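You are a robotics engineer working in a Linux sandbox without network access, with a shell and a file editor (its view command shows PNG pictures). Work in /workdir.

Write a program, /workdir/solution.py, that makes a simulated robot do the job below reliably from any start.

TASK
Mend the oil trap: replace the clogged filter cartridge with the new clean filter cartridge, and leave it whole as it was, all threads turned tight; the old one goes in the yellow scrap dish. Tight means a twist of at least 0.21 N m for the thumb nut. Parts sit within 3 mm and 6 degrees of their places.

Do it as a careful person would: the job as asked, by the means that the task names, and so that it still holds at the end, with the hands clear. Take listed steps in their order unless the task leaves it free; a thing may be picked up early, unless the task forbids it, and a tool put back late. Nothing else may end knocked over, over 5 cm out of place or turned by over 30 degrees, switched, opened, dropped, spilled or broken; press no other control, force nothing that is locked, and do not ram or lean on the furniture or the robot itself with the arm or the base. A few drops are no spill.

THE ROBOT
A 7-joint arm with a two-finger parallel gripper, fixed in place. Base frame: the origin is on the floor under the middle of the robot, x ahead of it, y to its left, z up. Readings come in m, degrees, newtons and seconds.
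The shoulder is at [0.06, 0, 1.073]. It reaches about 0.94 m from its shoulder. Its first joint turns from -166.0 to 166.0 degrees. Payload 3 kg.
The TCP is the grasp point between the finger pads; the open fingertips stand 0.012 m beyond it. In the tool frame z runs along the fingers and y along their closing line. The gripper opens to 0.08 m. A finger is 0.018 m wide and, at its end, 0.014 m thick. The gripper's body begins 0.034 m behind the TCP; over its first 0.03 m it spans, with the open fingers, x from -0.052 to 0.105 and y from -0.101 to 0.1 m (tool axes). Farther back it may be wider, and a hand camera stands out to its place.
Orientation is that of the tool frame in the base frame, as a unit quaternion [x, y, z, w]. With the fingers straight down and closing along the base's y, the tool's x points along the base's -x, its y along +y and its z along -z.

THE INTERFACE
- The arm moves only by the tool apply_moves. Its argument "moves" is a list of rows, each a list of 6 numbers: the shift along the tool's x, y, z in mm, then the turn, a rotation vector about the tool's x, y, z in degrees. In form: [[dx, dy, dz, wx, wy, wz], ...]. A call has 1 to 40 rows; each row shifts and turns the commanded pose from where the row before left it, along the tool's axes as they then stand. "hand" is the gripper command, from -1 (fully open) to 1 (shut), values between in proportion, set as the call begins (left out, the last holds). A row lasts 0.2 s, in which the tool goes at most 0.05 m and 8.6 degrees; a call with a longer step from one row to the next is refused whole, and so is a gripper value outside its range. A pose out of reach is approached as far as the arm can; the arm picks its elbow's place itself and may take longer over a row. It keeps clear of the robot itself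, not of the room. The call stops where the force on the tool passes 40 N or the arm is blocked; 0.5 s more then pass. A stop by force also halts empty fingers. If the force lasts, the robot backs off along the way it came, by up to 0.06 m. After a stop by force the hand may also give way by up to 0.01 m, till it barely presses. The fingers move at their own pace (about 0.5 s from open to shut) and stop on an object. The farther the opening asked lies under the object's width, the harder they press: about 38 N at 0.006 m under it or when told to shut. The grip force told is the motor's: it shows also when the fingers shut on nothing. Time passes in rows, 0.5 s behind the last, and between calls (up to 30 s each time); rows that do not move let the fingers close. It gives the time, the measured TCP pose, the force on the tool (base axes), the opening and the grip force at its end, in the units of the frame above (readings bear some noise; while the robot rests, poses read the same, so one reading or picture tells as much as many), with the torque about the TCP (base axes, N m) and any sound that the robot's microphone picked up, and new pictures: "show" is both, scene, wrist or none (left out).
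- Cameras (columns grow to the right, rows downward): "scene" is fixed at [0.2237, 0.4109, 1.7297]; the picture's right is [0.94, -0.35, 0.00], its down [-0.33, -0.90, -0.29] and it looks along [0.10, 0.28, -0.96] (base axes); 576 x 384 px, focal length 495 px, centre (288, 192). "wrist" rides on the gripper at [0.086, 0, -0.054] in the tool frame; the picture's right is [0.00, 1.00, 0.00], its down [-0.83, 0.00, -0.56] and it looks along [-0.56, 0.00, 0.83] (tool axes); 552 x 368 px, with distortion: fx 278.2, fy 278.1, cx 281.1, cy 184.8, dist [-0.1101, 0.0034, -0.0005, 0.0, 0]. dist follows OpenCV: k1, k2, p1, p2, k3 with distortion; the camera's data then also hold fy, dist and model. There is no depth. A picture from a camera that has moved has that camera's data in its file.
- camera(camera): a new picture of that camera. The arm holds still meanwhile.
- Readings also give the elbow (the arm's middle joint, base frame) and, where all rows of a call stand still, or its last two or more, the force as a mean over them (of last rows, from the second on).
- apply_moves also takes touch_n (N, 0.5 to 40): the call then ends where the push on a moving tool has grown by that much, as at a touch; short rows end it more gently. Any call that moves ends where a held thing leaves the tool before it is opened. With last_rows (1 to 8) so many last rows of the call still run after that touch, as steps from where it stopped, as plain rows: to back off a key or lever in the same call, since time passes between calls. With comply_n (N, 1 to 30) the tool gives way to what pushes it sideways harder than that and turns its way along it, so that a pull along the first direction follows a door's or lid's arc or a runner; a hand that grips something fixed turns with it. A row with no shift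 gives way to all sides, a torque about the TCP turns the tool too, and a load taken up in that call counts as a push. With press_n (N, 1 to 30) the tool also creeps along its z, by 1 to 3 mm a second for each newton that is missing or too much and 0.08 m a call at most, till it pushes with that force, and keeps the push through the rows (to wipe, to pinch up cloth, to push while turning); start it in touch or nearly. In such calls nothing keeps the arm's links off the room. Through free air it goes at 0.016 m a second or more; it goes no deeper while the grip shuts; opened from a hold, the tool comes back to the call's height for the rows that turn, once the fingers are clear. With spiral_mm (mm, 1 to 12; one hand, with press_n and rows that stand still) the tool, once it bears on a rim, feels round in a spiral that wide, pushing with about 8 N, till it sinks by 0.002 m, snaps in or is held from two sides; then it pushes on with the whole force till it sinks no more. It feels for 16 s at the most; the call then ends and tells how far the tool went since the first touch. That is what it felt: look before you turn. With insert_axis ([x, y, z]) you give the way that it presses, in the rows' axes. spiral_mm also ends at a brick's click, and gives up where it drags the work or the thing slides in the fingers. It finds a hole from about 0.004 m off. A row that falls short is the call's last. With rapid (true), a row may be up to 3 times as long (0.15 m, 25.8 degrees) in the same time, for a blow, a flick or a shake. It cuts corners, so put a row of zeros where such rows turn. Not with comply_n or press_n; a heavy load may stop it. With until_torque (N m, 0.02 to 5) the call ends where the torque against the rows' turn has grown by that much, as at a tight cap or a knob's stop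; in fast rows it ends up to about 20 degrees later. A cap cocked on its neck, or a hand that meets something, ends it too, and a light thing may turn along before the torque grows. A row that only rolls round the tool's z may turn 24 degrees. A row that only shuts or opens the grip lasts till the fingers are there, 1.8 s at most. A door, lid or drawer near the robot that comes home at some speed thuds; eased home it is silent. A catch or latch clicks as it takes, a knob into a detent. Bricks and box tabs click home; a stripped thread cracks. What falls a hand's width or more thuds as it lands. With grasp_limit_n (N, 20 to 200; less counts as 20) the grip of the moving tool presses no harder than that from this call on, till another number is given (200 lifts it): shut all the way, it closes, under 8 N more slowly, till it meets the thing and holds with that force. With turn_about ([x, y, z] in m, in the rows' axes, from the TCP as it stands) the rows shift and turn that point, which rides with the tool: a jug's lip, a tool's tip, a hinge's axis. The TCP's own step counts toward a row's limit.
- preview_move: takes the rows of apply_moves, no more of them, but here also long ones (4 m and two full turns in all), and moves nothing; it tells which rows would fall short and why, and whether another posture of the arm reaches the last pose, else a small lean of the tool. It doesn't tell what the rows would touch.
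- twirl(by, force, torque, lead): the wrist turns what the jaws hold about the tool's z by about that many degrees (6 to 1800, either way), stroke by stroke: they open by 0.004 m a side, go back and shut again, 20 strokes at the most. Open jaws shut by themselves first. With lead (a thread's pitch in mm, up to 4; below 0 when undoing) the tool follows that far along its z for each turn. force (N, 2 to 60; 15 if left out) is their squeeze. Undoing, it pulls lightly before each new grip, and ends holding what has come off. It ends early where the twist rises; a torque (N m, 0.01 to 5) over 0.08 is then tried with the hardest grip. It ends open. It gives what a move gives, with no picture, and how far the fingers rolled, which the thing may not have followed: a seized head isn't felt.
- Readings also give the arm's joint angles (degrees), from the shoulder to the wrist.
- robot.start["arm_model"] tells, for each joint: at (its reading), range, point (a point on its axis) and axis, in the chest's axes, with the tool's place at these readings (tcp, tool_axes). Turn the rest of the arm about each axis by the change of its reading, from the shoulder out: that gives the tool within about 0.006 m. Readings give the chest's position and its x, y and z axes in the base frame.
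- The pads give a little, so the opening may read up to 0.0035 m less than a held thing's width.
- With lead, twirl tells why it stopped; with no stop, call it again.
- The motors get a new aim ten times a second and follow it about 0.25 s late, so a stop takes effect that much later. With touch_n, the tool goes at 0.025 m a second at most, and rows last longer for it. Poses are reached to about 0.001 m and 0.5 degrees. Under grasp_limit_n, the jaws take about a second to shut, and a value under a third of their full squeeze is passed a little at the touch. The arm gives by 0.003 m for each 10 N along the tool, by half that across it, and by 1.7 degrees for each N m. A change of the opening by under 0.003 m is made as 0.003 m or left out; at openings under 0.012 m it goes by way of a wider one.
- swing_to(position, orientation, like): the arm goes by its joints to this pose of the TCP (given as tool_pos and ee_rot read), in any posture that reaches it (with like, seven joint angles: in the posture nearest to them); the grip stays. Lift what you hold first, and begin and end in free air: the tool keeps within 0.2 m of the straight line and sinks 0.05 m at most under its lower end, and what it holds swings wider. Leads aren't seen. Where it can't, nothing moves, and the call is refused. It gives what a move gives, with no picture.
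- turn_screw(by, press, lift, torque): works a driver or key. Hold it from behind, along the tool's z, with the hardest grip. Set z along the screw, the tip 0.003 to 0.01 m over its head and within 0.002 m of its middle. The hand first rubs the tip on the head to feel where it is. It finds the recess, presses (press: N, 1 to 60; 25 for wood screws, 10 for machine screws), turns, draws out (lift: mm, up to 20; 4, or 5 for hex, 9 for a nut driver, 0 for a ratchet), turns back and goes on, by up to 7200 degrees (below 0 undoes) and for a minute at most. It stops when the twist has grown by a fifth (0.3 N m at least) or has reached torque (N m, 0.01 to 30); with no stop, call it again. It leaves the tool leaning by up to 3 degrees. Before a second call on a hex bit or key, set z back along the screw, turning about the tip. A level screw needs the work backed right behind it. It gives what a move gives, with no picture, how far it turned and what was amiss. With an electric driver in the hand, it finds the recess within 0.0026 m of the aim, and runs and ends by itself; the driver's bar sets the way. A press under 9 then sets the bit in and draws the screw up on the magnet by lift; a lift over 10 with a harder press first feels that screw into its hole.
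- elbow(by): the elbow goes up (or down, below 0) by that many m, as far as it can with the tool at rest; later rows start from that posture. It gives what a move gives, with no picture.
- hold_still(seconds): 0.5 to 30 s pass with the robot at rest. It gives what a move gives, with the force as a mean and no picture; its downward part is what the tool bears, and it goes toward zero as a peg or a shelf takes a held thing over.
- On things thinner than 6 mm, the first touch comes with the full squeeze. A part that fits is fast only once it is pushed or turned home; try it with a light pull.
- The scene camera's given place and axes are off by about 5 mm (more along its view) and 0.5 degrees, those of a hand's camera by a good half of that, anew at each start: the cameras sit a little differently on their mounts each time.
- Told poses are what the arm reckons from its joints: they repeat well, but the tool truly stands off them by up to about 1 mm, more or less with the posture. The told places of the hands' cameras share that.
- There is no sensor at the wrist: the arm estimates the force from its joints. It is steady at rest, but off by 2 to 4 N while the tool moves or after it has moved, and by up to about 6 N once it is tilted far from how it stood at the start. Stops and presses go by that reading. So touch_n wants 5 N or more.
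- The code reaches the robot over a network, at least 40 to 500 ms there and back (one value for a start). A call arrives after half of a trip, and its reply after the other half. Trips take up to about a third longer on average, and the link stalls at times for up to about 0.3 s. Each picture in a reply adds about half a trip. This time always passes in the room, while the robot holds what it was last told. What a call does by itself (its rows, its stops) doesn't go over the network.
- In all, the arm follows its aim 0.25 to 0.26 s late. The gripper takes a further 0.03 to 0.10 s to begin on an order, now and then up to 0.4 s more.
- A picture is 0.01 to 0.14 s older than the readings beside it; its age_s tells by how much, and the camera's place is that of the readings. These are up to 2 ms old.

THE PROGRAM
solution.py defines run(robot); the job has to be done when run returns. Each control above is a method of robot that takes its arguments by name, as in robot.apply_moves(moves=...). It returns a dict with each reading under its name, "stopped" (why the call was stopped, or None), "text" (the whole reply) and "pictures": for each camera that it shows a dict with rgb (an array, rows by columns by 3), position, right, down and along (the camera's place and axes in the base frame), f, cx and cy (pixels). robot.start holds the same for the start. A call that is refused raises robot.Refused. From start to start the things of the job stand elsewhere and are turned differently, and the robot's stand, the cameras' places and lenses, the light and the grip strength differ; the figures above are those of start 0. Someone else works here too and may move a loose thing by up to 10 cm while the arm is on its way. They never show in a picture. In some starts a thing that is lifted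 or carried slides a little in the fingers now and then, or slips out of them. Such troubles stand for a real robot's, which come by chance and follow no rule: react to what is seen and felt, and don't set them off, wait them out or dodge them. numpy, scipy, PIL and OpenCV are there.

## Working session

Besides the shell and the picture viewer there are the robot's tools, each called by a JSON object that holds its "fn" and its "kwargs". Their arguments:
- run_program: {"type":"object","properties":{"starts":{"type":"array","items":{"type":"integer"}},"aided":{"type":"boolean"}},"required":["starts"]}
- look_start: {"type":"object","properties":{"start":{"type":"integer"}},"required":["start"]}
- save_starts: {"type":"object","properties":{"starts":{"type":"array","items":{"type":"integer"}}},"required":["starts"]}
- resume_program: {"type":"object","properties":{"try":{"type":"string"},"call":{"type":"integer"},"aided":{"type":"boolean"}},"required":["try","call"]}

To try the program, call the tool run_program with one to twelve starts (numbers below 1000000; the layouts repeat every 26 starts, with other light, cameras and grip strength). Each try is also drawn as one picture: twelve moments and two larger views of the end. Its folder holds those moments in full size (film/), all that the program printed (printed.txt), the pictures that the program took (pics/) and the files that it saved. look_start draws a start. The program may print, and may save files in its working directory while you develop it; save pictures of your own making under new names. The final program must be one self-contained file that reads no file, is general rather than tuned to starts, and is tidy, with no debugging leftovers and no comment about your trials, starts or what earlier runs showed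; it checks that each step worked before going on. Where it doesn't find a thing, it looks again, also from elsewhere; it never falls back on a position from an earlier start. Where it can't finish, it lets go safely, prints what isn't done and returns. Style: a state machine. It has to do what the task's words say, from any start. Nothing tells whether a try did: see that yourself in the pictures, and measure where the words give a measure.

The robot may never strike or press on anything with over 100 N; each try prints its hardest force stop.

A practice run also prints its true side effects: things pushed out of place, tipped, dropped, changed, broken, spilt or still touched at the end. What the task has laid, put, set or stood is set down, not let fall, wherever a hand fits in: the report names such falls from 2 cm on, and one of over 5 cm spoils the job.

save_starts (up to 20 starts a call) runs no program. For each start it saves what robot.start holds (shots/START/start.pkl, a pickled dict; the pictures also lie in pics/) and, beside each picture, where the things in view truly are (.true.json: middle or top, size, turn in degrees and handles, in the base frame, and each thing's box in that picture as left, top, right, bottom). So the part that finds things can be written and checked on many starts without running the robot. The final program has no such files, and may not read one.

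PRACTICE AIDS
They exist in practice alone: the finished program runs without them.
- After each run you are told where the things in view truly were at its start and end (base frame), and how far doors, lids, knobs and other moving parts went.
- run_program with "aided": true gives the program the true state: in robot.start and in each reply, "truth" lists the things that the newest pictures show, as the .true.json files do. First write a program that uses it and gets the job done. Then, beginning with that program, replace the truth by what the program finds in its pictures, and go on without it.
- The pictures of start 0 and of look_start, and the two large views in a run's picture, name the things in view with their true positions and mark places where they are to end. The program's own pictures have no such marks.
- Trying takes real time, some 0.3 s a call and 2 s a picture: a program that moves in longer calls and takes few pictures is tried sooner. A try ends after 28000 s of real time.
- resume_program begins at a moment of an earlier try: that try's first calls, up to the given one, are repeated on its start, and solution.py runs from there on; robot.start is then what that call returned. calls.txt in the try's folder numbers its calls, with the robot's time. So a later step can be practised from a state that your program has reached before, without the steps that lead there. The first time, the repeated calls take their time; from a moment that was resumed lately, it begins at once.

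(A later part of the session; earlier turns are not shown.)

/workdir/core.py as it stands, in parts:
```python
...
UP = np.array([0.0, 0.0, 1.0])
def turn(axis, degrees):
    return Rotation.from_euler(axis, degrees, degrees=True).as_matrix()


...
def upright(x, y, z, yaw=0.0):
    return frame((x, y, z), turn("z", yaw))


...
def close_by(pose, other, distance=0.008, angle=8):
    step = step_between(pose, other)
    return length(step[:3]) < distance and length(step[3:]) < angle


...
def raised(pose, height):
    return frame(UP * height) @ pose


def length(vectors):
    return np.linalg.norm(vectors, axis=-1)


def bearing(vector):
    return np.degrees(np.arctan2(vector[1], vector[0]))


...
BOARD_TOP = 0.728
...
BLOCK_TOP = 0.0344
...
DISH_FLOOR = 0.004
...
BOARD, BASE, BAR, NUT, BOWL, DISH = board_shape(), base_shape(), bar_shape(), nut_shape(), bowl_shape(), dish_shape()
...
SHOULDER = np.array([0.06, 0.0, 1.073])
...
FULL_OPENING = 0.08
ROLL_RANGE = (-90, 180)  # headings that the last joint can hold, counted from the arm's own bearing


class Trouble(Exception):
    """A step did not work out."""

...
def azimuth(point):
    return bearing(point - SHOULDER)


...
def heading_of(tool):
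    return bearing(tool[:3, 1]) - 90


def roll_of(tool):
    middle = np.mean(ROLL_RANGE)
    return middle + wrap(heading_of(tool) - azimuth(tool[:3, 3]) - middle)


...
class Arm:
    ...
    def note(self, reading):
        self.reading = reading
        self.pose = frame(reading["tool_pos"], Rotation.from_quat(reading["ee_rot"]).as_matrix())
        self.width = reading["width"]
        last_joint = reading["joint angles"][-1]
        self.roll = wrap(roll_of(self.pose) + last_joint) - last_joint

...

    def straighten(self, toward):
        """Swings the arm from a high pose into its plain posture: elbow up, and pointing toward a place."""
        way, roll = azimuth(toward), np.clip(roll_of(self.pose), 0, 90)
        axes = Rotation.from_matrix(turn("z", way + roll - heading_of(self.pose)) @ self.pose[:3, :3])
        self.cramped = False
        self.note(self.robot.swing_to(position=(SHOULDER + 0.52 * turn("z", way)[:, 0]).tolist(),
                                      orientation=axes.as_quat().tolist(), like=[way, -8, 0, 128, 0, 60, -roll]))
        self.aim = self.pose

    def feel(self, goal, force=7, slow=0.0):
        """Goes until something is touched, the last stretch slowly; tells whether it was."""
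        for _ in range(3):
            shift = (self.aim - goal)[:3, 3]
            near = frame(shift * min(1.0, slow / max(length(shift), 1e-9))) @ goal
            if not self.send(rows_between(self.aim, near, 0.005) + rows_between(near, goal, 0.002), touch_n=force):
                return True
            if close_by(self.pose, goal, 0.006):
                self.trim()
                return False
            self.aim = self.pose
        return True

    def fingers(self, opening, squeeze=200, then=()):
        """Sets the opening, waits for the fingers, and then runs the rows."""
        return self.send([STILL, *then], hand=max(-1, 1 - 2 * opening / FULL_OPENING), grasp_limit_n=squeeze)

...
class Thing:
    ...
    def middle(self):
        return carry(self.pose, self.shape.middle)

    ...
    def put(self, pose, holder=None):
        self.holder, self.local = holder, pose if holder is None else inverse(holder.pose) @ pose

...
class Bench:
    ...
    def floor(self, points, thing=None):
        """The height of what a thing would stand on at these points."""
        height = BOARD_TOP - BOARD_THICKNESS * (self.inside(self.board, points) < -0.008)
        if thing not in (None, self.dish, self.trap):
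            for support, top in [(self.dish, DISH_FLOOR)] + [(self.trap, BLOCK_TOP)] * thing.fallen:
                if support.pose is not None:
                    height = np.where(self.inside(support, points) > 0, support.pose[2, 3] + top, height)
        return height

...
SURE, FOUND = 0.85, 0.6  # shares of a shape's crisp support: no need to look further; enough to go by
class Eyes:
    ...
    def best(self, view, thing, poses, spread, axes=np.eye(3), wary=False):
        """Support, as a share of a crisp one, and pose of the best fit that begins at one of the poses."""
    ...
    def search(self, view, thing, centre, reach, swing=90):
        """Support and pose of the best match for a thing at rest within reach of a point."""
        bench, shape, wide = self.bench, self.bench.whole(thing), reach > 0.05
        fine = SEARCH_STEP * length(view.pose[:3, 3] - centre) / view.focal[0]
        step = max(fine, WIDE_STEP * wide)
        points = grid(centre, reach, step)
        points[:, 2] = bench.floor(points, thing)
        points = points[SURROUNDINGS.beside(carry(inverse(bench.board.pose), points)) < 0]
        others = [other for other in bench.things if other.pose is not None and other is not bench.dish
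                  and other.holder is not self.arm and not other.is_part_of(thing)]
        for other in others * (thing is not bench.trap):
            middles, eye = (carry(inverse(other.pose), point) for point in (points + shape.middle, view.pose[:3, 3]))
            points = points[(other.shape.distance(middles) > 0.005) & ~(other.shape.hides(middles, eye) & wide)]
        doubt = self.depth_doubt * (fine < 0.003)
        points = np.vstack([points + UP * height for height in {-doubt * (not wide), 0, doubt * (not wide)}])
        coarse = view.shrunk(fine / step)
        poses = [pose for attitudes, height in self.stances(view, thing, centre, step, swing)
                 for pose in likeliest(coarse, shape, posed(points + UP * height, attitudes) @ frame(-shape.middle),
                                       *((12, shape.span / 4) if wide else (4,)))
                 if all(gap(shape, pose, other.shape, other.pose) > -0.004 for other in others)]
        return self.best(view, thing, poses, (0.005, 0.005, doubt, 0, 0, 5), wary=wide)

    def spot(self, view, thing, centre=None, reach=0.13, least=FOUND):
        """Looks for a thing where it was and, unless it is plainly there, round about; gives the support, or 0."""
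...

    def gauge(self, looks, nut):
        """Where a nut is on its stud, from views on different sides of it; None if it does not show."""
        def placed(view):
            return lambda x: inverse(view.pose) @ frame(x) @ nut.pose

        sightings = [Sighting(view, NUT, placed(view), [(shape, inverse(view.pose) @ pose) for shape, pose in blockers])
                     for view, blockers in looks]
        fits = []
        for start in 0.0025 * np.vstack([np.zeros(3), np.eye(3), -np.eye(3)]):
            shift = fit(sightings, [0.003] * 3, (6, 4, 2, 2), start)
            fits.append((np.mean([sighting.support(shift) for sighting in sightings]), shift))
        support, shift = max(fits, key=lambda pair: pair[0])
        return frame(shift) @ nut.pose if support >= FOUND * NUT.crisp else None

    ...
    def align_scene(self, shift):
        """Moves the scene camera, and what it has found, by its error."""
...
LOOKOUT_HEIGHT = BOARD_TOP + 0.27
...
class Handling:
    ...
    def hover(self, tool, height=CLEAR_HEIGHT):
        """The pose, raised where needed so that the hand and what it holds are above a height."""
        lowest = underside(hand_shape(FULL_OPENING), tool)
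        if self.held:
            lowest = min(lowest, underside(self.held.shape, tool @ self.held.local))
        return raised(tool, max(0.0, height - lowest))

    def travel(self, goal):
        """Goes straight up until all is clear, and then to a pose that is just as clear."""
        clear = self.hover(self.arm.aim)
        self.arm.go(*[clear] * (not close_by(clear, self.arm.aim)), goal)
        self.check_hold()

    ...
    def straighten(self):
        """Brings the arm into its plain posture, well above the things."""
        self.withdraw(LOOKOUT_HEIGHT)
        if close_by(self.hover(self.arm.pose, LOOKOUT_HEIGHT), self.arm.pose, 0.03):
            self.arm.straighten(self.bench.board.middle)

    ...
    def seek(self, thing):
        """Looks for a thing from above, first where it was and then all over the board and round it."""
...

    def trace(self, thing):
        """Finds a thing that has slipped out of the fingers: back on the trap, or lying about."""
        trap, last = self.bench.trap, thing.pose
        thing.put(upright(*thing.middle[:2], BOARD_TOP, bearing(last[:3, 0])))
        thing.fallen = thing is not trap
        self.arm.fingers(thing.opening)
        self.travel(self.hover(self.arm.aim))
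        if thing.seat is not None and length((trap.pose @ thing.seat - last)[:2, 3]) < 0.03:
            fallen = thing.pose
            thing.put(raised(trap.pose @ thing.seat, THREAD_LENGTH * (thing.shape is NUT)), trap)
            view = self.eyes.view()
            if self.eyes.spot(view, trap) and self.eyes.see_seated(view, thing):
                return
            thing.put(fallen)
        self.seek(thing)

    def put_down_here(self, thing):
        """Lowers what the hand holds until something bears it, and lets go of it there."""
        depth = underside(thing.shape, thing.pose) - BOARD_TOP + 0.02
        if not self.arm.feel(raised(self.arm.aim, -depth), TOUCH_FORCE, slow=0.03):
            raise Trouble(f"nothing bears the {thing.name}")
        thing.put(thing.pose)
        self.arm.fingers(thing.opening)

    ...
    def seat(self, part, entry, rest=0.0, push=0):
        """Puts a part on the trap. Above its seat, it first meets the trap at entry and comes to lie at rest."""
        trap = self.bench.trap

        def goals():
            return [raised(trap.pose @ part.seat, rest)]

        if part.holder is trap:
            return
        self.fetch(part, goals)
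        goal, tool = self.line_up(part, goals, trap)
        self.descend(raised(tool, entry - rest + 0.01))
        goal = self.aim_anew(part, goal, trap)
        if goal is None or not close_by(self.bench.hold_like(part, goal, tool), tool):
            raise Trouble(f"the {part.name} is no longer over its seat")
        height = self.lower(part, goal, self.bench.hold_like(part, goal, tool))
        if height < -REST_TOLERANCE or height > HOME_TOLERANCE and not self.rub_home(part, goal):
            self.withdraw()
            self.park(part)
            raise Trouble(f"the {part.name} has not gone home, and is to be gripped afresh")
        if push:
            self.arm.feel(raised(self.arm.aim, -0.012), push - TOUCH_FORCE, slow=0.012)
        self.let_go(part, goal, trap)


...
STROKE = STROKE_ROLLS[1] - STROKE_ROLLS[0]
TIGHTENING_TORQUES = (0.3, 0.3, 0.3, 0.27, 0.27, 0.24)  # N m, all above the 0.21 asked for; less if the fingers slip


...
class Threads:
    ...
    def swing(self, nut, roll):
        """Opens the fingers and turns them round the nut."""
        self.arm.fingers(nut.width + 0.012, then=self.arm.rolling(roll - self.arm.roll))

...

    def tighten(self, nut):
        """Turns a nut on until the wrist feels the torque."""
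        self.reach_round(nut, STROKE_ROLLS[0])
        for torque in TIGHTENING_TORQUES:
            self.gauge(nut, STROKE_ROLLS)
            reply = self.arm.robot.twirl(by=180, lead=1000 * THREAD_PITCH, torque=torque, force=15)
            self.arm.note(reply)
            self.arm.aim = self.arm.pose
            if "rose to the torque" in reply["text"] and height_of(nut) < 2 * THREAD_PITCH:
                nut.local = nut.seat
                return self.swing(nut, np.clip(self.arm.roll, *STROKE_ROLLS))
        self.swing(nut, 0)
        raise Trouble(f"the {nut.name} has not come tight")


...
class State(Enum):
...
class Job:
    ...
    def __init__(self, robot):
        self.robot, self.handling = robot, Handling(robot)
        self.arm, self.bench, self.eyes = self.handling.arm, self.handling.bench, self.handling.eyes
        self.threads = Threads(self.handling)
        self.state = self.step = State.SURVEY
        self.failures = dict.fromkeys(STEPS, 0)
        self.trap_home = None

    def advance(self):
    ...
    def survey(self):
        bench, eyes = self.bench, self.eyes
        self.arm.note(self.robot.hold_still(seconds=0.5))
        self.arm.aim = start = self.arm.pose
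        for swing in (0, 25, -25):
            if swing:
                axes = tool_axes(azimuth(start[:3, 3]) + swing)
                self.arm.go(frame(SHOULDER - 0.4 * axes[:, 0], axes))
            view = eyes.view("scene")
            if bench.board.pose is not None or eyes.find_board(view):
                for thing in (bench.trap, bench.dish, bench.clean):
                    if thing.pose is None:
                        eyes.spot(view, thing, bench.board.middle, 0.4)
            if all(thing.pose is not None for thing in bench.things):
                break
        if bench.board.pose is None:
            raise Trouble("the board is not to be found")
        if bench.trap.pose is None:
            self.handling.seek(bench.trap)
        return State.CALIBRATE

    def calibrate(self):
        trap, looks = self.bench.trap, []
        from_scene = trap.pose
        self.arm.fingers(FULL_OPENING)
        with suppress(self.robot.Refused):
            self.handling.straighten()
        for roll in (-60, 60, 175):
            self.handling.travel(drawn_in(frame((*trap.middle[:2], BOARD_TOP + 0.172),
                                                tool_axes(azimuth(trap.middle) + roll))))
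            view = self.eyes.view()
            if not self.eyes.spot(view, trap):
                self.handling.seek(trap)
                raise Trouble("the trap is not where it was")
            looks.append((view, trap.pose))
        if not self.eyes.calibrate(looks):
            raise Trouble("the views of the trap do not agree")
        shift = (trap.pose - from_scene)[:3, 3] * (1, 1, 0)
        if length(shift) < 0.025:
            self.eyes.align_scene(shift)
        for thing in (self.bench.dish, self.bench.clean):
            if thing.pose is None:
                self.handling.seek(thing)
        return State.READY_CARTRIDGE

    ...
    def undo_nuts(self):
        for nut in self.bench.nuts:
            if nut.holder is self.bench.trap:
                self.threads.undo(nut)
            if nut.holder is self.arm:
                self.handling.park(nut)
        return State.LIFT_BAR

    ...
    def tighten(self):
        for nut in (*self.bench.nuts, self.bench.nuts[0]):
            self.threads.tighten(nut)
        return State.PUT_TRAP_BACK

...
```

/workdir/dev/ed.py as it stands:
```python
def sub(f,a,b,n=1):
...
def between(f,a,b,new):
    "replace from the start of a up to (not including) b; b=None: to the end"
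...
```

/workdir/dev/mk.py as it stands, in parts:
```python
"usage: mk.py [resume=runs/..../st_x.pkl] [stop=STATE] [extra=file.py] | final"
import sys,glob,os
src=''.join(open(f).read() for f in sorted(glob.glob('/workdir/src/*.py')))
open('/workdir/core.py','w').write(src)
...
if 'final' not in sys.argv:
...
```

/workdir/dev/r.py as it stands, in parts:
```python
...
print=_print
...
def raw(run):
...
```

```bash
cd /workdir && cat src/a_geom.py src/c_view.py; cat dev/ed.py
```

```text
from contextlib import contextmanager, suppress
from copy import copy
from enum import Enum
from functools import cache, cached_property
from itertools import product

import cv2
import numpy as np
from scipy.spatial.transform import Rotation


# ------------------------------------------------------------------ geometry

UP = np.array([0.0, 0.0, 1.0])


def turn(axis, degrees):
    return Rotation.from_euler(axis, degrees, degrees=True).as_matrix()


def frame(position=(0, 0, 0), axes=np.eye(3)):
    pose = np.eye(4)
    pose[:3, :3], pose[:3, 3] = axes, position
    return pose


def upright(x, y, z, yaw=0.0):
    return frame((x, y, z), turn("z", yaw))


def nudge(step):
    """The pose of a shift (m) and a rotation vector (degrees)."""
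    return frame(step[:3], Rotation.from_rotvec(step[3:], degrees=True).as_matrix())


def inverse(pose):
    return frame(-pose[:3, :3].T @ pose[:3, 3], pose[:3, :3].T)


def step_between(pose, other):
    step = inverse(pose) @ other
    return np.r_[step[:3, 3], Rotation.from_matrix(step[:3, :3]).as_rotvec(degrees=True)]


def blend(pose, other, share):
    return pose @ nudge(step_between(pose, other) * share)


def close_by(pose, other, distance=0.008, angle=8):
    step = step_between(pose, other)
    return length(step[:3]) < distance and length(step[3:]) < angle


def carry(pose, points):
    return np.asarray(points) @ pose[:3, :3].T + pose[:3, 3]


def carry_all(poses, points):
    return np.einsum("nij,pj->npi", poses[:, :3, :3], points, optimize=True) + poses[:, None, :3, 3]


def raised(pose, height):
    return frame(UP * height) @ pose


def length(vectors):
    return np.linalg.norm(vectors, axis=-1)


def bearing(vector):
    return np.degrees(np.arctan2(vector[1], vector[0]))


def wrap(degrees, period=360.0):
    return (degrees + period / 2) % period - period / 2


def lean(pose):
    """Degrees between a pose's z axis and the vertical."""
    return np.degrees(np.arccos(np.clip(pose[2, 2], -1, 1)))


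class Solid:
    """A prism along z over a rounded rectangle: a box, a cylinder or a tray."""

    def __init__(self, foot, top, half=(0, 0), radius=0.0, at=(0, 0)):
        self.foot, self.top, self.radius = foot, top, radius
        self.half, self.at = np.array(half, float), np.array(at, float)

    def moved(self, shift):
        return Solid(self.foot + shift[2], self.top + shift[2], self.half, self.radius, self.at + shift[:2])

    def beside(self, points):
        out = np.abs(points[..., :2] - self.at) - self.half
        return length(np.maximum(out, 0)) + np.minimum(out.max(-1), 0) - self.radius

    def distance(self, points):
        return np.maximum(self.beside(points), np.maximum(self.foot - points[..., 2], points[..., 2] - self.top))

    def hides(self, points, eye, margin):
        """Whether the prism, grown by a margin, lies between the points and the eye."""
        ways = eye - points + 1e-9
        ends = (np.array([self.foot - margin, self.top + margin]) - points[:, 2:]) / ways[:, 2:]
        level = length(ways[:, :2])
        nearest = ((self.at - points[:, :2]) * ways[:, :2]).sum(1) / level ** 2
        reach = (length(self.half) + self.radius + margin) / level
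        first = np.max([ends.min(1), nearest - reach, 0.001 / length(ways)], 0)
        last = np.min([ends.max(1), nearest + reach, np.ones(len(points))], 0)
        path = points + np.linspace(first, last, 11)[..., None] * ways
        return (first < last) & (self.beside(path) < margin).any(0)

    def rim(self, z, spacing):
        """Line pieces (middle, direction) round the prism at a height."""
        middles, ways = [], []
        for quarter in range(4):
            spin = turn("z", 90 * quarter)[:2, :2]
            across, along = np.roll(self.half, quarter)
            for share in shares(2 * along, spacing):
                middles.append(spin @ (across + self.radius, along * (2 * share - 1)))
                ways.append(spin[:, 1])
            for share in shares(self.radius * np.pi / 2, spacing):
                out = turn("z", 90 * share)[:2, :2]
                middles.append(spin @ ((across, along) + self.radius * out[:, 0]))
                ways.append(spin @ out[:, 1])
        return np.insert(np.array(middles) + self.at, 2, z, 1), np.insert(np.array(ways), 2, 0, 1)

    def flanks(self, eye, spacing):
        """Line pieces of the two sides that bound a cylinder as seen from the eye."""
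        sight = eye[:2] - self.at
        swing = np.degrees(np.arccos(min(1.0, self.radius / length(sight))))
        middles = [(*(self.at + self.radius * turn("z", bearing(sight) + side * swing)[:2, 0]),
                    self.foot + share * (self.top - self.foot))
                   for side in (-1, 1) for share in shares(self.top - self.foot, spacing)]
        return np.array(middles), np.tile(UP, (len(middles), 1))


def shares(span, spacing):
    count = int(np.ceil(span / spacing))
    return (np.arange(count) + 0.5) / max(count, 1)


class Shape:
    """The solids that a thing fills, and the edges and the colour by which a camera knows it."""

    def __init__(self, solids, lines=(), flanks=(), spots=(), paint=None, glass=False, crisp=0.85):
        self.solids, self.lines, self.flanks = solids, list(lines), flanks
        self.spots, self.paint, self.glass = np.array(spots), paint, glass
        self.crisp = crisp  # the support that a good picture gives its outline
        self.round = bool(flanks)
        self.height = max(solid.top for solid in solids)
        self.middle = UP * (self.height + min(solid.foot for solid in solids)) / 2
        self.span = max(length(np.abs(solid.at) + solid.half) + solid.radius for solid in solids)

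    @cached_property
    def skin(self):
        return np.vstack([solid.rim(z, 0.008)[0] for solid in self.solids
                          for z in np.linspace(solid.foot, solid.top, 2 + int((solid.top - solid.foot) / 0.025))])

    def with_part(self, shape, place, outlined):
        """This shape with an upright part on it, whose edges may count as its own."""
        whole = copy(self)
        whole.solids = self.solids + [solid.moved(place[:3, 3]) for solid in shape.solids]
        if outlined:
            whole.lines = self.lines + [(carry(place, points), ways @ place[:3, :3].T) for points, ways in shape.lines]
        return whole

    def distance(self, points):
        return np.min([solid.distance(points) for solid in self.solids], axis=0)

    def hides(self, points, eye, margin=-0.0002):
        """Whether the shape lies between the points and the eye (all in its own frame)."""
        return np.any([solid.hides(points, eye, margin) for solid in self.solids], axis=0)

    def edges(self, eye):
        """The edge pieces that show from the eye; of glass only the outer contour."""
        pieces = self.lines + [solid.flanks(eye, 0.002) for solid in self.flanks]
        points, ways = (np.vstack(column) for column in zip(*pieces))
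        keep = ~self.hides(points, eye)
        if self.glass:
            keep &= ~self.hides(points, 2 * points - eye)
        return points[keep], ways[keep]


def gap(shape, pose, other, other_pose):
    """The room between two shapes; below 0 where they overlap."""
    between = inverse(other_pose) @ pose
    return min(other.distance(carry(between, shape.skin)).min(),
               shape.distance(carry(inverse(between), other.skin)).min())


def underside(shape, pose):
    return carry(pose, shape.skin)[:, 2].min()


# -------------------------------------------------------------------- seeing

EDGE_CONTRAST = 6.0  # grey levels across 2 px at which an edge counts half


def grain_of(rgb):
    """The direction of the edges at each pixel, as a doubled angle of length up to 1."""
    dx, dy = (cv2.Sobel(rgb, cv2.CV_32F, *order, scale=0.25) for order in ((1, 0), (0, 1)))
    xx, yy, xy = (dx * dx).sum(2), (dy * dy).sum(2), (dx * dy).sum(2)
    return cv2.GaussianBlur(np.dstack([xx - yy, 2 * xy]) / (xx + yy + 2 * EDGE_CONTRAST ** 2)[..., None], (0, 0), 1.2)


class View:
    """A picture with its camera's place and lens."""

    def __init__(self, picture):
        self.rgb = cv2.GaussianBlur(picture["rgb"].astype(np.float32), (0, 0), 0.7)
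        self.grain = grain_of(self.rgb)
        axes = Rotation.from_matrix(np.column_stack([picture[key] for key in ("right", "down", "along")]))
        self.pose = frame(picture["position"], axes.as_matrix())
        self.focal = np.array([picture["f"], picture.get("fy", picture["f"])])
        self.centre = np.array([picture["cx"], picture["cy"]])
        self.dist = np.array(picture.get("dist", np.zeros(5)))

    def shrunk(self, scale):
        """The same view with fewer pixels."""
        if scale > 0.95:
            return self
        small = copy(self)
        small.rgb = cv2.resize(self.rgb, None, fx=scale, fy=scale, interpolation=cv2.INTER_AREA)
        small.focal, small.centre = self.focal * scale, (self.centre + 0.5) * scale - 0.5
        small.grain = grain_of(small.rgb)
        return small

    def pixels(self, points):
        """Where points given in the camera's own frame show; far outside if they cannot."""
        depth = np.maximum(points[..., 2], 1e-4)
        x, y = points[..., 0] / depth, points[..., 1] / depth
        k1, k2, p1, p2, k3 = self.dist
        r2 = x * x + y * y
        gain = np.where(r2 < 2.4, 1 + r2 * (k1 + r2 * (k2 + r2 * k3)), 9.0)
        bent = (x * gain + 2 * p1 * x * y + p2 * (r2 + 2 * x * x), y * gain + p1 * (r2 + 2 * y * y) + 2 * p2 * x * y)
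        return np.stack(bent, -1) * self.focal + self.centre

    def project(self, points):
        return self.pixels(carry(inverse(self.pose), points))

    def covers(self, pixels, margin=2):
        rows, columns = self.rgb.shape[:2]
        return ((pixels >= margin) & (pixels <= (columns - 1 - margin, rows - 1 - margin))).all(-1)

    def sample(self, pixels, image=None):
        """The picture (or an image like it) at a table of pixels; 0 outside."""
        where = np.clip(pixels, -9, 9999).astype(np.float32)
        blocks = [cv2.remap(self.rgb if image is None else image, where[first:first + 30000], None, cv2.INTER_LINEAR)
                  for first in range(0, len(where), 30000)]
        return np.concatenate(blocks)

    def painted(self, paint):
        """How well each pixel's colour goes with a paint, from 0 to 1."""
        return paint(*tones(self.rgb)).astype(np.float32)

    def likeness(self, points, ways):
        """How well the picture shows each row of a table of edge pieces (in the camera's frame), up to 1."""
        pixels = self.pixels(points)
        dx, dy = np.moveaxis(self.pixels(points + 1e-4 * ways) - pixels, -1, 0)
        grain, size = self.sample(pixels, self.grain), np.hypot(dx, dy) + 1e-9
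        shown = np.maximum((size * self.covers(pixels, 0)).sum(1), 0.6 * np.median(size, 1) * size.shape[1])
        return ((grain[..., 0] * (dy * dy - dx * dx) - grain[..., 1] * 2 * dx * dy) / size).sum(1) / shown

    def stands_out(self, shape, seen):
        """For poses in the camera's frame: how much of the ground round the shape is of another colour than it."""
        inner = np.median(self.sample(self.pixels(carry_all(seen, shape.spots))), 1)[:, None]
        circle = ring(1.1 * np.hypot(shape.span, shape.middle[2]), 0, 0.012)[0]
        outer = self.sample(self.pixels(carry_all(seen, shape.middle[None]) + circle))
        ratio = np.log((outer + 6) / (inner + 6))
        shade = ratio.mean(-1, keepdims=True)
        return ramp(length(ratio - shade) + 0.25 * np.abs(shade[..., 0]), 0.06, 0.12).mean(1)


class Sighting:
    """One thing in one picture; placed(x) is its pose in the camera's frame for the unknowns x."""

    def __init__(self, view, shape, placed, blockers=()):
        self.view, self.shape, self.placed, self.blockers = view, shape, placed, blockers

    def outline(self, x):
        """The edge points in plain view, with their pixels and the normals there."""
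        pose = self.placed(x)
        points, ways = self.shape.edges(inverse(pose)[:3, 3])
        pixels = self.view.pixels(carry(pose, points))
        along = self.view.pixels(carry(pose, points + 1e-4 * ways)) - pixels
        keep = self.view.covers(pixels, 4)
        for shape, place in self.blockers:
            into = inverse(place)
            keep &= ~shape.hides(carry(into @ pose, points), into[:3, 3], 0.0008)
        normals = along[:, ::-1] * (1, -1) / (length(along)[:, None] + 1e-9)
        self.share = keep.mean()
        return points[keep], ways[keep], pixels[keep], normals[keep]

    def contrast(self, pixels, normals, offsets):
        """How fast the colour changes across the outline, at these offsets (px) from it."""
        across = np.r_[offsets[0] - 1, offsets[0] - 0.5, offsets, offsets[-1] + 0.5, offsets[-1] + 1]
        line = pixels[:, None] + across[:, None] * normals[:, None]
        sideways = (normals[:, ::-1] * (1, -1))[:, None]
        colours = sum(self.view.sample(line + shift * sideways) for shift in (-1.5, 0, 1.5)) / 3
        return length(colours[:, 4:] - colours[:, :-4])

    def measure(self, x, reach):
        """Pairs the outline with the likeliest picture edge within reach (px)."""
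        self.points, self.ways, pixels, self.normals = self.outline(x)
        self.found, self.trust = pixels, np.zeros(len(pixels))
        if not len(pixels):
            return
        offsets = np.arange(-reach - 0.5, reach + 0.6, 0.5)
        change = self.contrast(pixels, self.normals, offsets)
        before, here, after = change[:, :-2], change[:, 1:-1], change[:, 2:]
        merit = (here >= before) * (here > after) * here ** 2 / (here ** 2 + EDGE_CONTRAST ** 2)
        best = np.arange(len(pixels)), np.argmax(merit * np.exp(-(offsets[1:-1] / reach) ** 2), 1)
        bend = np.minimum(before[best] - 2 * here[best] + after[best], -1e-6)
        offset = offsets[1:-1][best[1]] + np.clip(0.25 * (before[best] - after[best]) / bend, -0.25, 0.25)
        self.found, self.trust = pixels + offset[:, None] * self.normals, merit[best]

    def misfit(self, x):
        return ((self.view.pixels(carry(self.placed(x), self.points)) - self.found) * self.normals).sum(1)

    def support(self, x):
        """How well the picture bears out the visible outline, up to 1."""
        if self.share < 0.25:
            return 0.0
        pose = self.placed(x)
        return float(self.view.likeness(carry(pose, self.points)[None], self.ways[None] @ pose[:3, :3].T)[0])


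def fit(sightings, spread, reaches=(6, 4, 2, 2), start=None):
    """The unknowns that lay the outlines on the picture edges; spread is how far each may be from 0."""
    spread = np.array(spread, float)
    x = np.zeros(len(spread)) if start is None else np.array(start, float)

    def misfits(at):
        return np.concatenate([sighting.misfit(at) for sighting in sightings])

    for reach in reaches:
        for sighting in sightings:
            sighting.measure(x, reach)
        trust = np.concatenate([sighting.trust for sighting in sightings])
        misfit = misfits(x)
        slopes = np.column_stack([(misfits(x + step) - misfit) * 100 for step in np.diag(spread / 100)])
        change = np.zeros(len(x))
        for _ in range(8):
            weight = trust / (1 + ((misfit + slopes @ change) / (0.4 * reach)) ** 2) ** 2
            change = -np.linalg.solve(slopes.T @ (slopes * weight[:, None]) + np.eye(len(x)),
                                      slopes.T @ (weight * misfit) + x / spread)
        x = x + change * spread
    return x
def sub(f,a,b,n=1):
    f='/workdir/'+(f if '.' in f else 'src/'+f+'.py'); s=open(f).read(); assert s.count(a)>=1,(f,a); assert n==0 or s.count(a)==1,('many',f,a); open(f,'w').write(s.replace(a,b))
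def between(f,a,b,new):
    "replace from the start of a up to (not including) b; b=None: to the end"
    f='/workdir/'+(f if '.' in f else 'src/'+f+'.py'); s=open(f).read(); assert s.count(a)==1,(f,a,s.count(a)); i=s.index(a); j=len(s) if b is None else s.index(b,i+1); open(f,'w').write(s[:i]+new+s[j:])
```

```bash
cd /workdir && cat /tmp/q4.py; python3 /tmp/q4.py runs/024_start* 2>&1 | cut -c1-200 | head -70; cat dev/hooks.py | head -80
```

```text
exec(open('/workdir/dev/r.py').read())
for run in sys.argv[1:]:
  for n,name,kw,o in raw(run):
    if name=='twirl':
        print(run,n,kw['torque'],[l for l in o['text'].split('\n') if l.split(':')[0] in('fingers rolled','strokes','stopped')],[ (t['centre'][2],t['yaw']) for t in o.get('truth',[]) if t['name']=='thumb nut'],[ (t['centre'][:2],t['yaw']) for t in o.get('truth',[]) if t['name']=='oil trap base'])
Traceback (most recent call last):
  File "/tmp/q4.py", line 3, in <module>
    for n,name,kw,o in raw(run):
                       ~~~^^^^^
  File "<string>", line 43, in raw
FileNotFoundError: [Errno 2] No such file or directory: '/workdir/runs/runs/024_start0/raw.pk'


# ---------------------------------------------------------------- DEV HOOKS
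import pickle, time, os, traceback
np.set_printoptions(precision=1, suppress=True, linewidth=200)
TRUE = {'scrap dish': 'yellow scrap dish', 'oil trap': 'oil trap base', 'clean cartridge': 'clean filter cartridge',
        'clogged cartridge': 'clogged filter cartridge', 'bowl': 'trap bowl', 'clamp bar': 'clamp bar',
        'first thumb nut': 'thumb nut', 'second thumb nut': 'thumb nut'}
class Dev: n = 0; t = 0; truth = []; job = None; last = {}; pic = None
def log(*a):
    with open('log.txt', 'a') as f: print(f'[{Dev.n} {Dev.t:.0f}]', *a, file=f)
def resid(thing, pose=None):
    pose = thing.pose if pose is None else pose
    ts = [t for t in Dev.truth if t['name'] == TRUE.get(thing.name)]
    if pose is None or not ts: return 'at %s' % (None if pose is None else pose[:3, 3] * 1e3)
    m = carry(pose, thing.shape.middle)
    if 'top' in ts[0]: m = pose[:3, 3] + UP * DISH_FLOOR
    t = min(ts, key=lambda t: length(m - t.get('centre', t.get('top'))))
    e = (m - t.get('centre', t.get('top'))) * 1e3
    s = f"err {e} tilt {lean(pose):.1f}/{t.get('tilt')}"
    if not thing.shape.round: s += f" dyaw {wrap(bearing(pose[:3, 0]) - t['yaw'], 180):.1f}"
    if thing.shape is NUT: s += f" yaw {t['yaw']}"
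    if thing.holder is Dev.job.arm: s += f" tool-err {Dev.job.arm.pose[:3, :3].T @ e} local {thing.local[:3, 3] * 1e3}"
    return s
def snapshot(job):
    b = job.bench
    things = {t.name: dict({k: v for k, v in vars(t).items() if k in ('local', 'seat', 'fallen', 'outlined')},
                           holder=None if t.holder is None else getattr(t.holder, 'name', 'arm')) for t in b.things + [b.board]}
    plain = lambda o: {k: v for k, v in vars(o).items() if v is None or isinstance(v, (np.ndarray, float, int, set, str))}
    return dict(things=things, corr=dict(job.eyes.corrections), eyes=plain(job.eyes), arm=plain(job.arm), job=plain(job),
                threads=plain(job.threads), state=job.state.name, step=job.step.name, truth=Dev.truth, n=Dev.n)
def restore(job, s, folder):
    b = job.bench; by = {t.name: t for t in b.things + [b.board]}; by['arm'] = job.arm; by[None] = None
    for name, d in s['things'].items(): vars(by[name]).update(dict(d, holder=by[d['holder']]))
    job.eyes.corrections = dict(s['corr'])
    for o, k in ((job.eyes, 'eyes'), (job.arm, 'arm'), (job, 'job'), (job.threads, 'threads')): vars(o).update(s[k])
    job.state, job.step = State[s['state']], State[s['step']]
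    if os.path.exists(folder + '/mat.pkl'):
        for picture, pose in pickle.load(open(folder + '/mat.pkl', 'rb')):
            v = View(picture); v.pose = pose; v.picture = picture; b.mat_views.append(v)
def watch(o):
    "logs true things that are not where the program thinks"
    b, arm = Dev.job.bench, Dev.job.arm
    if Dev.job.eyes.depth_doubt or 'tool_pos' not in o: return
    tool = frame(o['tool_pos'], Rotation.from_quat(o['ee_rot']).as_matrix())
    for thing in b.things:
        ts = [t for t in Dev.truth if t['name'] == TRUE[thing.name]]
        if thing.pose is None or not ts: continue
        carried = thing.holder is arm or thing.holder is not None and thing.holder.holder is arm
        if carried and thing.holder is not arm: continue
        pose = tool @ thing.local if carried else thing.pose
        m = carry(pose, thing.shape.middle) if thing is not b.dish else pose[:3, 3] + UP * DISH_FLOOR
        t = min(ts, key=lambda t: length(m - t.get('centre', t.get('top'))))
        e = (t.get('centre', t.get('top')) - m) * 1e3
        if thing.shape is NUT and len(ts) < 2 and length(e) > 30: continue
        now = np.r_[tool[:3, :3].T @ e if carried else e, t.get('tilt', 0) - lean(pose)]
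        was = Dev.last.get(thing.name, np.zeros(4))
        if length(now - was) > (2.2 if carried else 4) and length(now) > 2.2: log('!! TRUE', thing.name, 'in hand' if carried else 'at rest', now, t.get('centre'), t.get('tilt'), t.get('yaw'))
        if length(now - was) > (2.2 if carried else 4): Dev.last[thing.name] = now
class Proxy:
    def __init__(s, robot): s.robot, s.start, s.Refused = robot, robot.start, robot.Refused
    def __getattr__(s, name):
        def call(**kw):
            Dev.n += 1
            try: o = getattr(s.robot, name)(**kw)
            except s.Refused as e: log('REFUSED', name, e); raise
            Dev.t = o.get('time_s', Dev.t); Dev.truth = o.get('truth', Dev.truth)
            with open('raw.pk', 'ab') as f: pickle.dump((Dev.n, name, kw, {k: v for k, v in o.items() if k != 'pictures'}), f)
            watch(o)
            if name == 'camera': Dev.pic = o['pictures'][kw['camera']]
            else:
                std = ('time_s', 'tool_pos', 'ee_rot', 'wrist_force', 'moment', 'width', 'grip_force', 'joint angles', 'elbow', 'chest position', 'chest axes', "joints allow a turn about the tool's z of", 'mean force', 'truth', 'stops so far')
                rows = kw.pop('moves', [])
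                log('  .', name[:5], len(rows), np.sum(rows, 0) if rows else '', {k: np.round(v, 2).tolist() for k, v in kw.items()}, '->', np.array(o.get('tool_pos', 0)) * 1e3, 'F', o.get('wrist_force'), 'w', o.get('width'),
                    [l[:150] for l in o['text'].split('\n') if l.split(':')[0] not in std])
            return o
        return call
def hook(cls, name, describe):
    inner = getattr(cls, name)
    def outer(self, *a, **k):
```

```bash
cd /workdir && python3 /tmp/q4.py 024_start10 024_start0 024_start11 024_start14 024_start15 2>&1 | sed 's/the twist at the wrist rose to the torque asked for/ROSE/' | cut -c1-260; python3 - <<'E'
exec(open('/workdir/dev/r.py').read())
for n,name,kw,o in raw('024_start10'):
    if name=='twirl' and kw['torque']<0.3: print(n,[l for l in o['text'].split('\n') if not l.startswith(('truth','chest','elbow','joint'))])
E
```

```text
024_start10 352 0.3 ['fingers rolled: 148.0', 'strokes: 3', 'stopped: ROSE'] [(0.84, -155.0), (0.841, 10.0)] [([0.261, 0.728], 6.0)]
024_start10 364 0.3 ['fingers rolled: 180.0', 'strokes: 2'] [(0.84, -155.0), (0.84, -95.0)] [([0.261, 0.728], 6.0)]
024_start10 370 0.3 ['fingers rolled: 64.0', 'strokes: 4', 'stopped: ROSE'] [(0.84, -155.0), (0.84, -101.0)] [([0.261, 0.728], 6.0)]
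024_start10 382 0.3 ['fingers rolled: 180.0', 'strokes: 3'] [(0.84, -155.0), (0.84, -101.0)] [([0.261, 0.728], 6.0)]
024_start10 388 0.3 ['fingers rolled: 180.0', 'strokes: 3'] [(0.84, -155.0), (0.84, -101.0)] [([0.261, 0.728], 6.0)]
024_start10 394 0.3 ['fingers rolled: 180.0', 'strokes: 3'] [(0.84, -156.0), (0.84, -101.0)] [([0.26, 0.728], 5.0)]
024_start10 400 0.27 ['fingers rolled: 180.0', 'strokes: 3'] [(0.84, -156.0), (0.84, -101.0)] [([0.26, 0.728], 5.0)]
024_start10 406 0.27 ['fingers rolled: 180.0', 'strokes: 6'] [(0.84, -156.0), (0.84, -101.0)] [([0.26, 0.728], 6.0)]
024_start10 412 0.24 ['fingers rolled: 54.0', 'strokes: 2', 'stopped: ROSE'] [(0.84, -156.0), (0.84, -101.0)] [([0.26, 0.728], 6.0)]
024_start0 383 0.3 ['fingers rolled: 180.0', 'strokes: 2'] [(0.84, 125.0), (0.841, -43.0)] [([0.325, 0.67], 19.0)]
024_start0 389 0.3 ['fingers rolled: 1.0', 'strokes: 2', 'stopped: ROSE'] [(0.84, 115.0), (0.841, -42.0)] [([0.325, 0.67], 19.0)]
024_start0 401 0.3 ['fingers rolled: 94.0', 'strokes: 3', 'stopped: ROSE'] [(0.84, 115.0), (0.84, -112.0)] [([0.326, 0.669], 19.0)]
024_start0 413 0.3 ['fingers rolled: 11.0', 'strokes: 2', 'stopped: ROSE'] [(0.84, 115.0), (0.84, -112.0)] [([0.326, 0.669], 19.0)]
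024_start11 368 0.3 ['fingers rolled: 111.0', 'strokes: 3', 'stopped: ROSE'] [(0.84, -171.0), (0.841, -101.0)] [([0.458, 0.557], -21.0)]
024_start11 380 0.3 ['fingers rolled: 64.0', 'strokes: 3', 'stopped: ROSE'] [(0.84, -171.0), (0.84, -159.0)] [([0.458, 0.557], -21.0)]
024_start11 392 0.3 ['fingers rolled: 11.0', 'strokes: 2', 'stopped: ROSE'] [(0.84, -171.0), (0.84, -159.0)] [([0.458, 0.557], -21.0)]
024_start14 370 0.3 ['fingers rolled: 59.0', 'strokes: 2', 'stopped: ROSE'] [(0.84, -134.0), (0.84, 152.0)] [([0.27, 0.73], 0.0)]
024_start14 382 0.3 ['fingers rolled: 11.0', 'strokes: 2', 'stopped: ROSE'] [(0.84, -134.0), (0.84, 146.0)] [([0.27, 0.73], 0.0)]
024_start14 394 0.3 ['fingers rolled: 43.0', 'strokes: 2', 'stopped: ROSE'] [(0.84, -134.0), (0.84, 146.0)] [([0.27, 0.73], 0.0)]
024_start15 357 0.3 ['fingers rolled: 101.0', 'strokes: 3', 'stopped: ROSE'] [(0.84, 57.0), (0.841, -76.0)] [([0.357, 0.683], -15.0)]
024_start15 369 0.3 ['fingers rolled: 94.0', 'strokes: 3', 'stopped: ROSE'] [(0.84, 57.0), (0.84, -178.0)] [([0.357, 0.683], -15.0)]
024_start15 381 0.3 ['fingers rolled: 22.0', 'strokes: 2', 'stopped: ROSE'] [(0.84, 57.0), (0.84, -178.0)] [([0.357, 0.683], -15.0)]
400 ['time_s: 852.2', 'tool_pos: [0.2038, 0.7219, 0.8481]', 'ee_rot: [-0.466, 0.885, 0.006, 0.003]', 'wrist_force: [1.1, -0.8, 0.1]', 'mean force: [1.11, -0.81, 0.11]', 'moment: [0.14, 0.05, -0.06]', 'width: 0.0436', 'grip_force: 0.2', 'stops so far: 1, the hardest at 40 N', 'fingers rolled: 180.0', 'strokes: 3']
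406 ['time_s: 896.6', 'tool_pos: [0.205, 0.7226, 0.8471]', 'ee_rot: [-0.03, 1.0, 0.006, 0.004]', 'wrist_force: [0.7, -1.0, 2.1]', 'mean force: [0.58, -0.88, 2.13]', 'moment: [0.18, 0.11, 0.0]', 'width: 0.0438', 'grip_force: 0.0', 'stops so far: 1, the hardest at 40 N', 'fingers rolled: 180.0', 'strokes: 6']
412 ['time_s: 917.2', 'tool_pos: [0.2038, 0.7225, 0.8467]', 'ee_rot: [1.0, -0.031, 0.003, 0.001]', 'wrist_force: [0.7, -1.2, 0.4]', 'mean force: [0.73, -1.03, 0.44]', 'moment: [0.17, 0.02, -0.17]', 'width: 0.0442', 'grip_force: 0.0', 'stops so far: 1, the hardest at 40 N', 'fingers rolled: 54.0', 'strokes: 2', 'stopped: the twist at the wrist rose to the torque asked for']
```

```bash
cd /workdir && python3 - <<'E'
exec(open('dev/ed.py').read())
between('e_arm','    def straighten(self, toward):','    def feel(', '''    def swing(self, way, posture):
        """Goes by the joints into a posture that points along a bearing; tells whether there was a way."""
        (out, up), (shoulder, elbow, wrist) = posture
        roll = np.clip(roll_of(self.pose), 0, 90)
        axes = Rotation.from_matrix(turn("z", way + roll - heading_of(self.pose)) @ self.pose[:3, :3])
        try:
            self.note(self.robot.swing_to(position=(SHOULDER + turn("z", way) @ (out, 0, up)).tolist(),
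                                          orientation=axes.as_quat().tolist(),
                                          like=[way, shoulder, 0, elbow, 0, wrist, -roll]))
        except self.robot.Refused:
            return False
        self.aim = self.pose
        return True

    def straighten(self, toward):
        """Swings the arm from a high pose into its plain posture, pointing toward a place. Where the camera's
        mast bars the way, the arm folds up over its shoulder to get past it."""
        self.cramped = False
        if not self.swing(azimuth(toward), PLAIN) \\
                and any(self.swing(azimuth(self.pose[:3, 3]) + aside, FOLDED) for aside in (0, 25, -25)):
            self.swing(azimuth(toward), PLAIN)

''')
sub('e_arm','''counted from the arm's own bearing
''','''counted from the arm's own bearing
# Postures: the tool's place (outward and up from the shoulder), and the angles of shoulder, elbow and wrist.
PLAIN = (0.52, 0.0), (-8, 128, 60)
FOLDED = (0.096, 0.332), (-60, 110, 130)
''')
sub('j_job','''        trap, looks = self.bench.trap, []
        from_scene = trap.pose
        self.arm.fingers(FULL_OPENING)
        with suppress(self.robot.Refused):
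            self.handling.straighten()
''','''        trap, looks = self.bench.trap, []
        self.arm.fingers(FULL_OPENING)
        self.handling.straighten()
        if trap.pose is None:
            self.handling.seek(trap)
''')
sub('j_job','''        shift = (trap.pose - from_scene)[:3, 3] * (1, 1, 0)
        if length(shift) < 0.025:
            self.eyes.align_scene(shift)
''','''        if self.trap_in_scene is not None and close_by(trap.pose, self.trap_in_scene, 0.025):
            self.eyes.align_scene((trap.pose - self.trap_in_scene)[:3, 3] * (1, 1, 0))
        self.trap_in_scene = None
''')
sub('j_job','''        if bench.trap.pose is None:
            self.handling.seek(bench.trap)
        return State.CALIBRATE''','''        self.trap_in_scene = bench.trap.pose
        return State.CALIBRATE''')
sub('j_job','        self.trap_home = None\n','        self.trap_in_scene = self.trap_home = None\n')
sub('g_eyes','''        points = np.vstack([points + UP * height for height in {-doubt * (not wide), 0, doubt * (not wide)}])''',
'''        points = np.vstack([points + UP * height for height in np.unique(np.arange(-2, 3) * doubt * (not wide))])''')
sub('i_nuts','''TIGHTENING_TORQUES = (0.3, 0.3, 0.3, 0.27, 0.27, 0.24)  # N m, all above the 0.21 asked for; less if the fingers slip
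''','''# N m, all above the 0.21 asked for. Where the fingers slip on a tight nut, the next one is tried.
CHECKING_TORQUES = (0.27, 0.24, 0.24, 0.225, 0.225)
TIGHTENING_TORQUES = (0.3, 0.3, 0.3, *CHECKING_TORQUES)
''')
sub('i_nuts','def tighten(self, nut):\n        """Turns a nut on until the wrist feels the torque."""','def tighten(self, nut, torques):\n        """Turns a nut on until the wrist feels one of the torques."""')
sub('i_nuts','for torque in TIGHTENING_TORQUES:','for torque in torques:')
sub('j_job','''        for nut in (*self.bench.nuts, self.bench.nuts[0]):
            self.threads.tighten(nut)
''','''        for nut in self.bench.nuts:
            self.threads.tighten(nut, TIGHTENING_TORQUES)
        self.threads.tighten(self.bench.nuts[0], CHECKING_TORQUES)
''')
between('h_hand','    def trace(self, thing):','    def put_down_here(','''    def trace(self, thing):
        """Finds a thing that has slipped out of the fingers: back on the trap, or lying about."""
        trap, last = self.bench.trap, thing.pose
        thing.put(upright(*thing.middle[:2], BOARD_TOP, bearing(last[:3, 0])))
        thing.fallen = thing is not trap
        self.arm.fingers(thing.opening)
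        self.travel(self.hover(self.arm.aim))
        if thing.seat is not None and length((trap.pose @ thing.seat - last)[:2, 3]) < 0.03:
            view = self.eyes.view()
            if self.eyes.spot(view, trap) and self.eyes.see_fallen_in(view, thing):
                return
        self.seek(thing)

''')
sub('h_hand','''        if part.holder is trap:
            return
''','''        if part.holder is trap and not part.fallen:
            return
''')
sub('g_eyes','''    def gauge(self, looks, nut):''','''    def see_fallen_in(self, view, part):
        """Whether a fallen part shows on its seat or caught a little above it; notes where."""
        trap = self.bench.trap
        seat = trap.pose @ part.seat
        starts = [raised(seat, height) for height in np.arange(0, 0.02, 0.0035)]
        support, pose = self.best(view, part, starts, (0.002, 0.002, 0.002, 0, 0, 1))
        if support < FOUND or length((pose - seat)[:2, 3]) > 0.006:
            return False
        part.put(pose, trap)
        return True

    def gauge(self, looks, nut):''')
sub('f_bench','''            for support, top in [(self.dish, DISH_FLOOR)] + [(self.trap, BLOCK_TOP)] * thing.fallen:
                if support.pose is not None:
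''','''            ledges = [(self.trap, BLOCK_TOP), (self.bar, BAR.height)] * thing.fallen
            for support, top in [(self.dish, DISH_FLOOR), *ledges]:
                if support.pose is not None and support is not thing:
''')
E
sed -n 80,200p dev/hooks.py | cut -c1-220; python3 dev/mk.py
```

```text
    def outer(self, *a, **k):
        t0 = time.process_time(); r = inner(self, *a, **k); d = describe(self, r, *a, **k)
        if d is not None: log(name, d, '(%.1fs)' % (time.process_time() - t0))
        return r
    setattr(cls, name, outer)
def saved(eyes, view, camera='wrist'):
    view.picture = Dev.pic
    pickle.dump(dict(snapshot(Dev.job), camera=camera), open(f'v_{Dev.n:03d}.pkl', 'wb'))
def bested(eyes, r, view, thing, *a, **k): Dev.last.setdefault('best', []).append(round(float(r[0]), 2))
def supports(): return Dev.last.pop('best', [])
def install():
    hook(Eyes, 'view', saved); hook(Eyes, 'best', bested)
    hook(Eyes, 'spot', lambda s, r, view, thing, *a, **k: f'{thing.name} {r:.2f} {supports()} {resid(thing)}')
    hook(Eyes, 'see_held', lambda s, r, view, thing: f'{thing.name} {r} {supports()} {resid(thing)}')
    hook(Eyes, 'see_seated', lambda s, r, view, thing, *a: f'{thing.name} {r} {supports()} {resid(thing)}')
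    hook(Eyes, 'calibrate', lambda s, r, looks: f'{r} {np.array(row_between(np.eye(4), s.corrections["wrist"])).round(2).tolist()} {resid(s.bench.trap)}')
    hook(Threads, 'gauge', lambda s, r, nut, *a: f'{nut.name} height {height_of(nut) * 1e3:.2f} {resid(nut)}')
    hook(Handling, 'clasp', lambda s, r, thing: f'{thing.name} w {s.arm.width} {resid(thing)}')
    hook(Handling, 'lower', lambda s, r, thing, *a: f'{thing.name} above {r * 1e3:.1f} {resid(thing)}')
    hook(Handling, 'let_go', lambda s, r, thing, *a: f'{thing.name} {resid(thing)}')
    hook(Handling, 'seek', lambda s, r, thing, *a: f'{thing.name} {resid(thing)}')
def run(robot):
    install(); Dev.truth = robot.start.get('truth', []); t0 = time.time()
    job = Dev.job = Job(Proxy(robot)); mats = 0
    if RESUME and robot.start['time_s'] > 0:
        s = pickle.load(open(RESUME, 'rb')); restore(job, s, os.path.dirname(RESUME)); Dev.n = s['n']
    try:
        while job.state is not State.DONE and job.state.name != STOP:
            log('=====', job.state.name); pickle.dump(snapshot(job), open(f'st_{Dev.n:03d}_{job.state.name}.pkl', 'wb'))
            if len(job.bench.mat_views) != mats:
                mats = len(job.bench.mat_views); pickle.dump([(v.picture, v.pose) for v in job.bench.mat_views], open('mat.pkl', 'wb'))
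            job.advance()
    except Exception:
        print(traceback.format_exc()[-900:]); log(traceback.format_exc())
    print(f'calls {Dev.n} sim {Dev.t:.0f}s real {time.time() - t0:.0f}s cpu {time.process_time():.0f}s')
_print = print
def print(*a, **k):
    if 'file' not in k: log('PRINT', *a)
    _print(*a, **k)
1932 lines
```

```bash
cd /workdir && python3 - <<'E'
exec(open('dev/ed.py').read())
sub('h_hand','''        if close_by(self.hover(self.arm.pose, LOOKOUT_HEIGHT), self.arm.pose, 0.03):
            self.arm.straighten(self.bench.board.middle)''','''        if close_by(self.hover(self.arm.pose, LOOKOUT_HEIGHT), self.arm.pose, 0.03):
            self.arm.straighten((self.arm if self.bench.board.pose is None else self.bench.board).pose[:3, 3])''')
E
python3 dev/mk.py
```

```text
1932 lines
```

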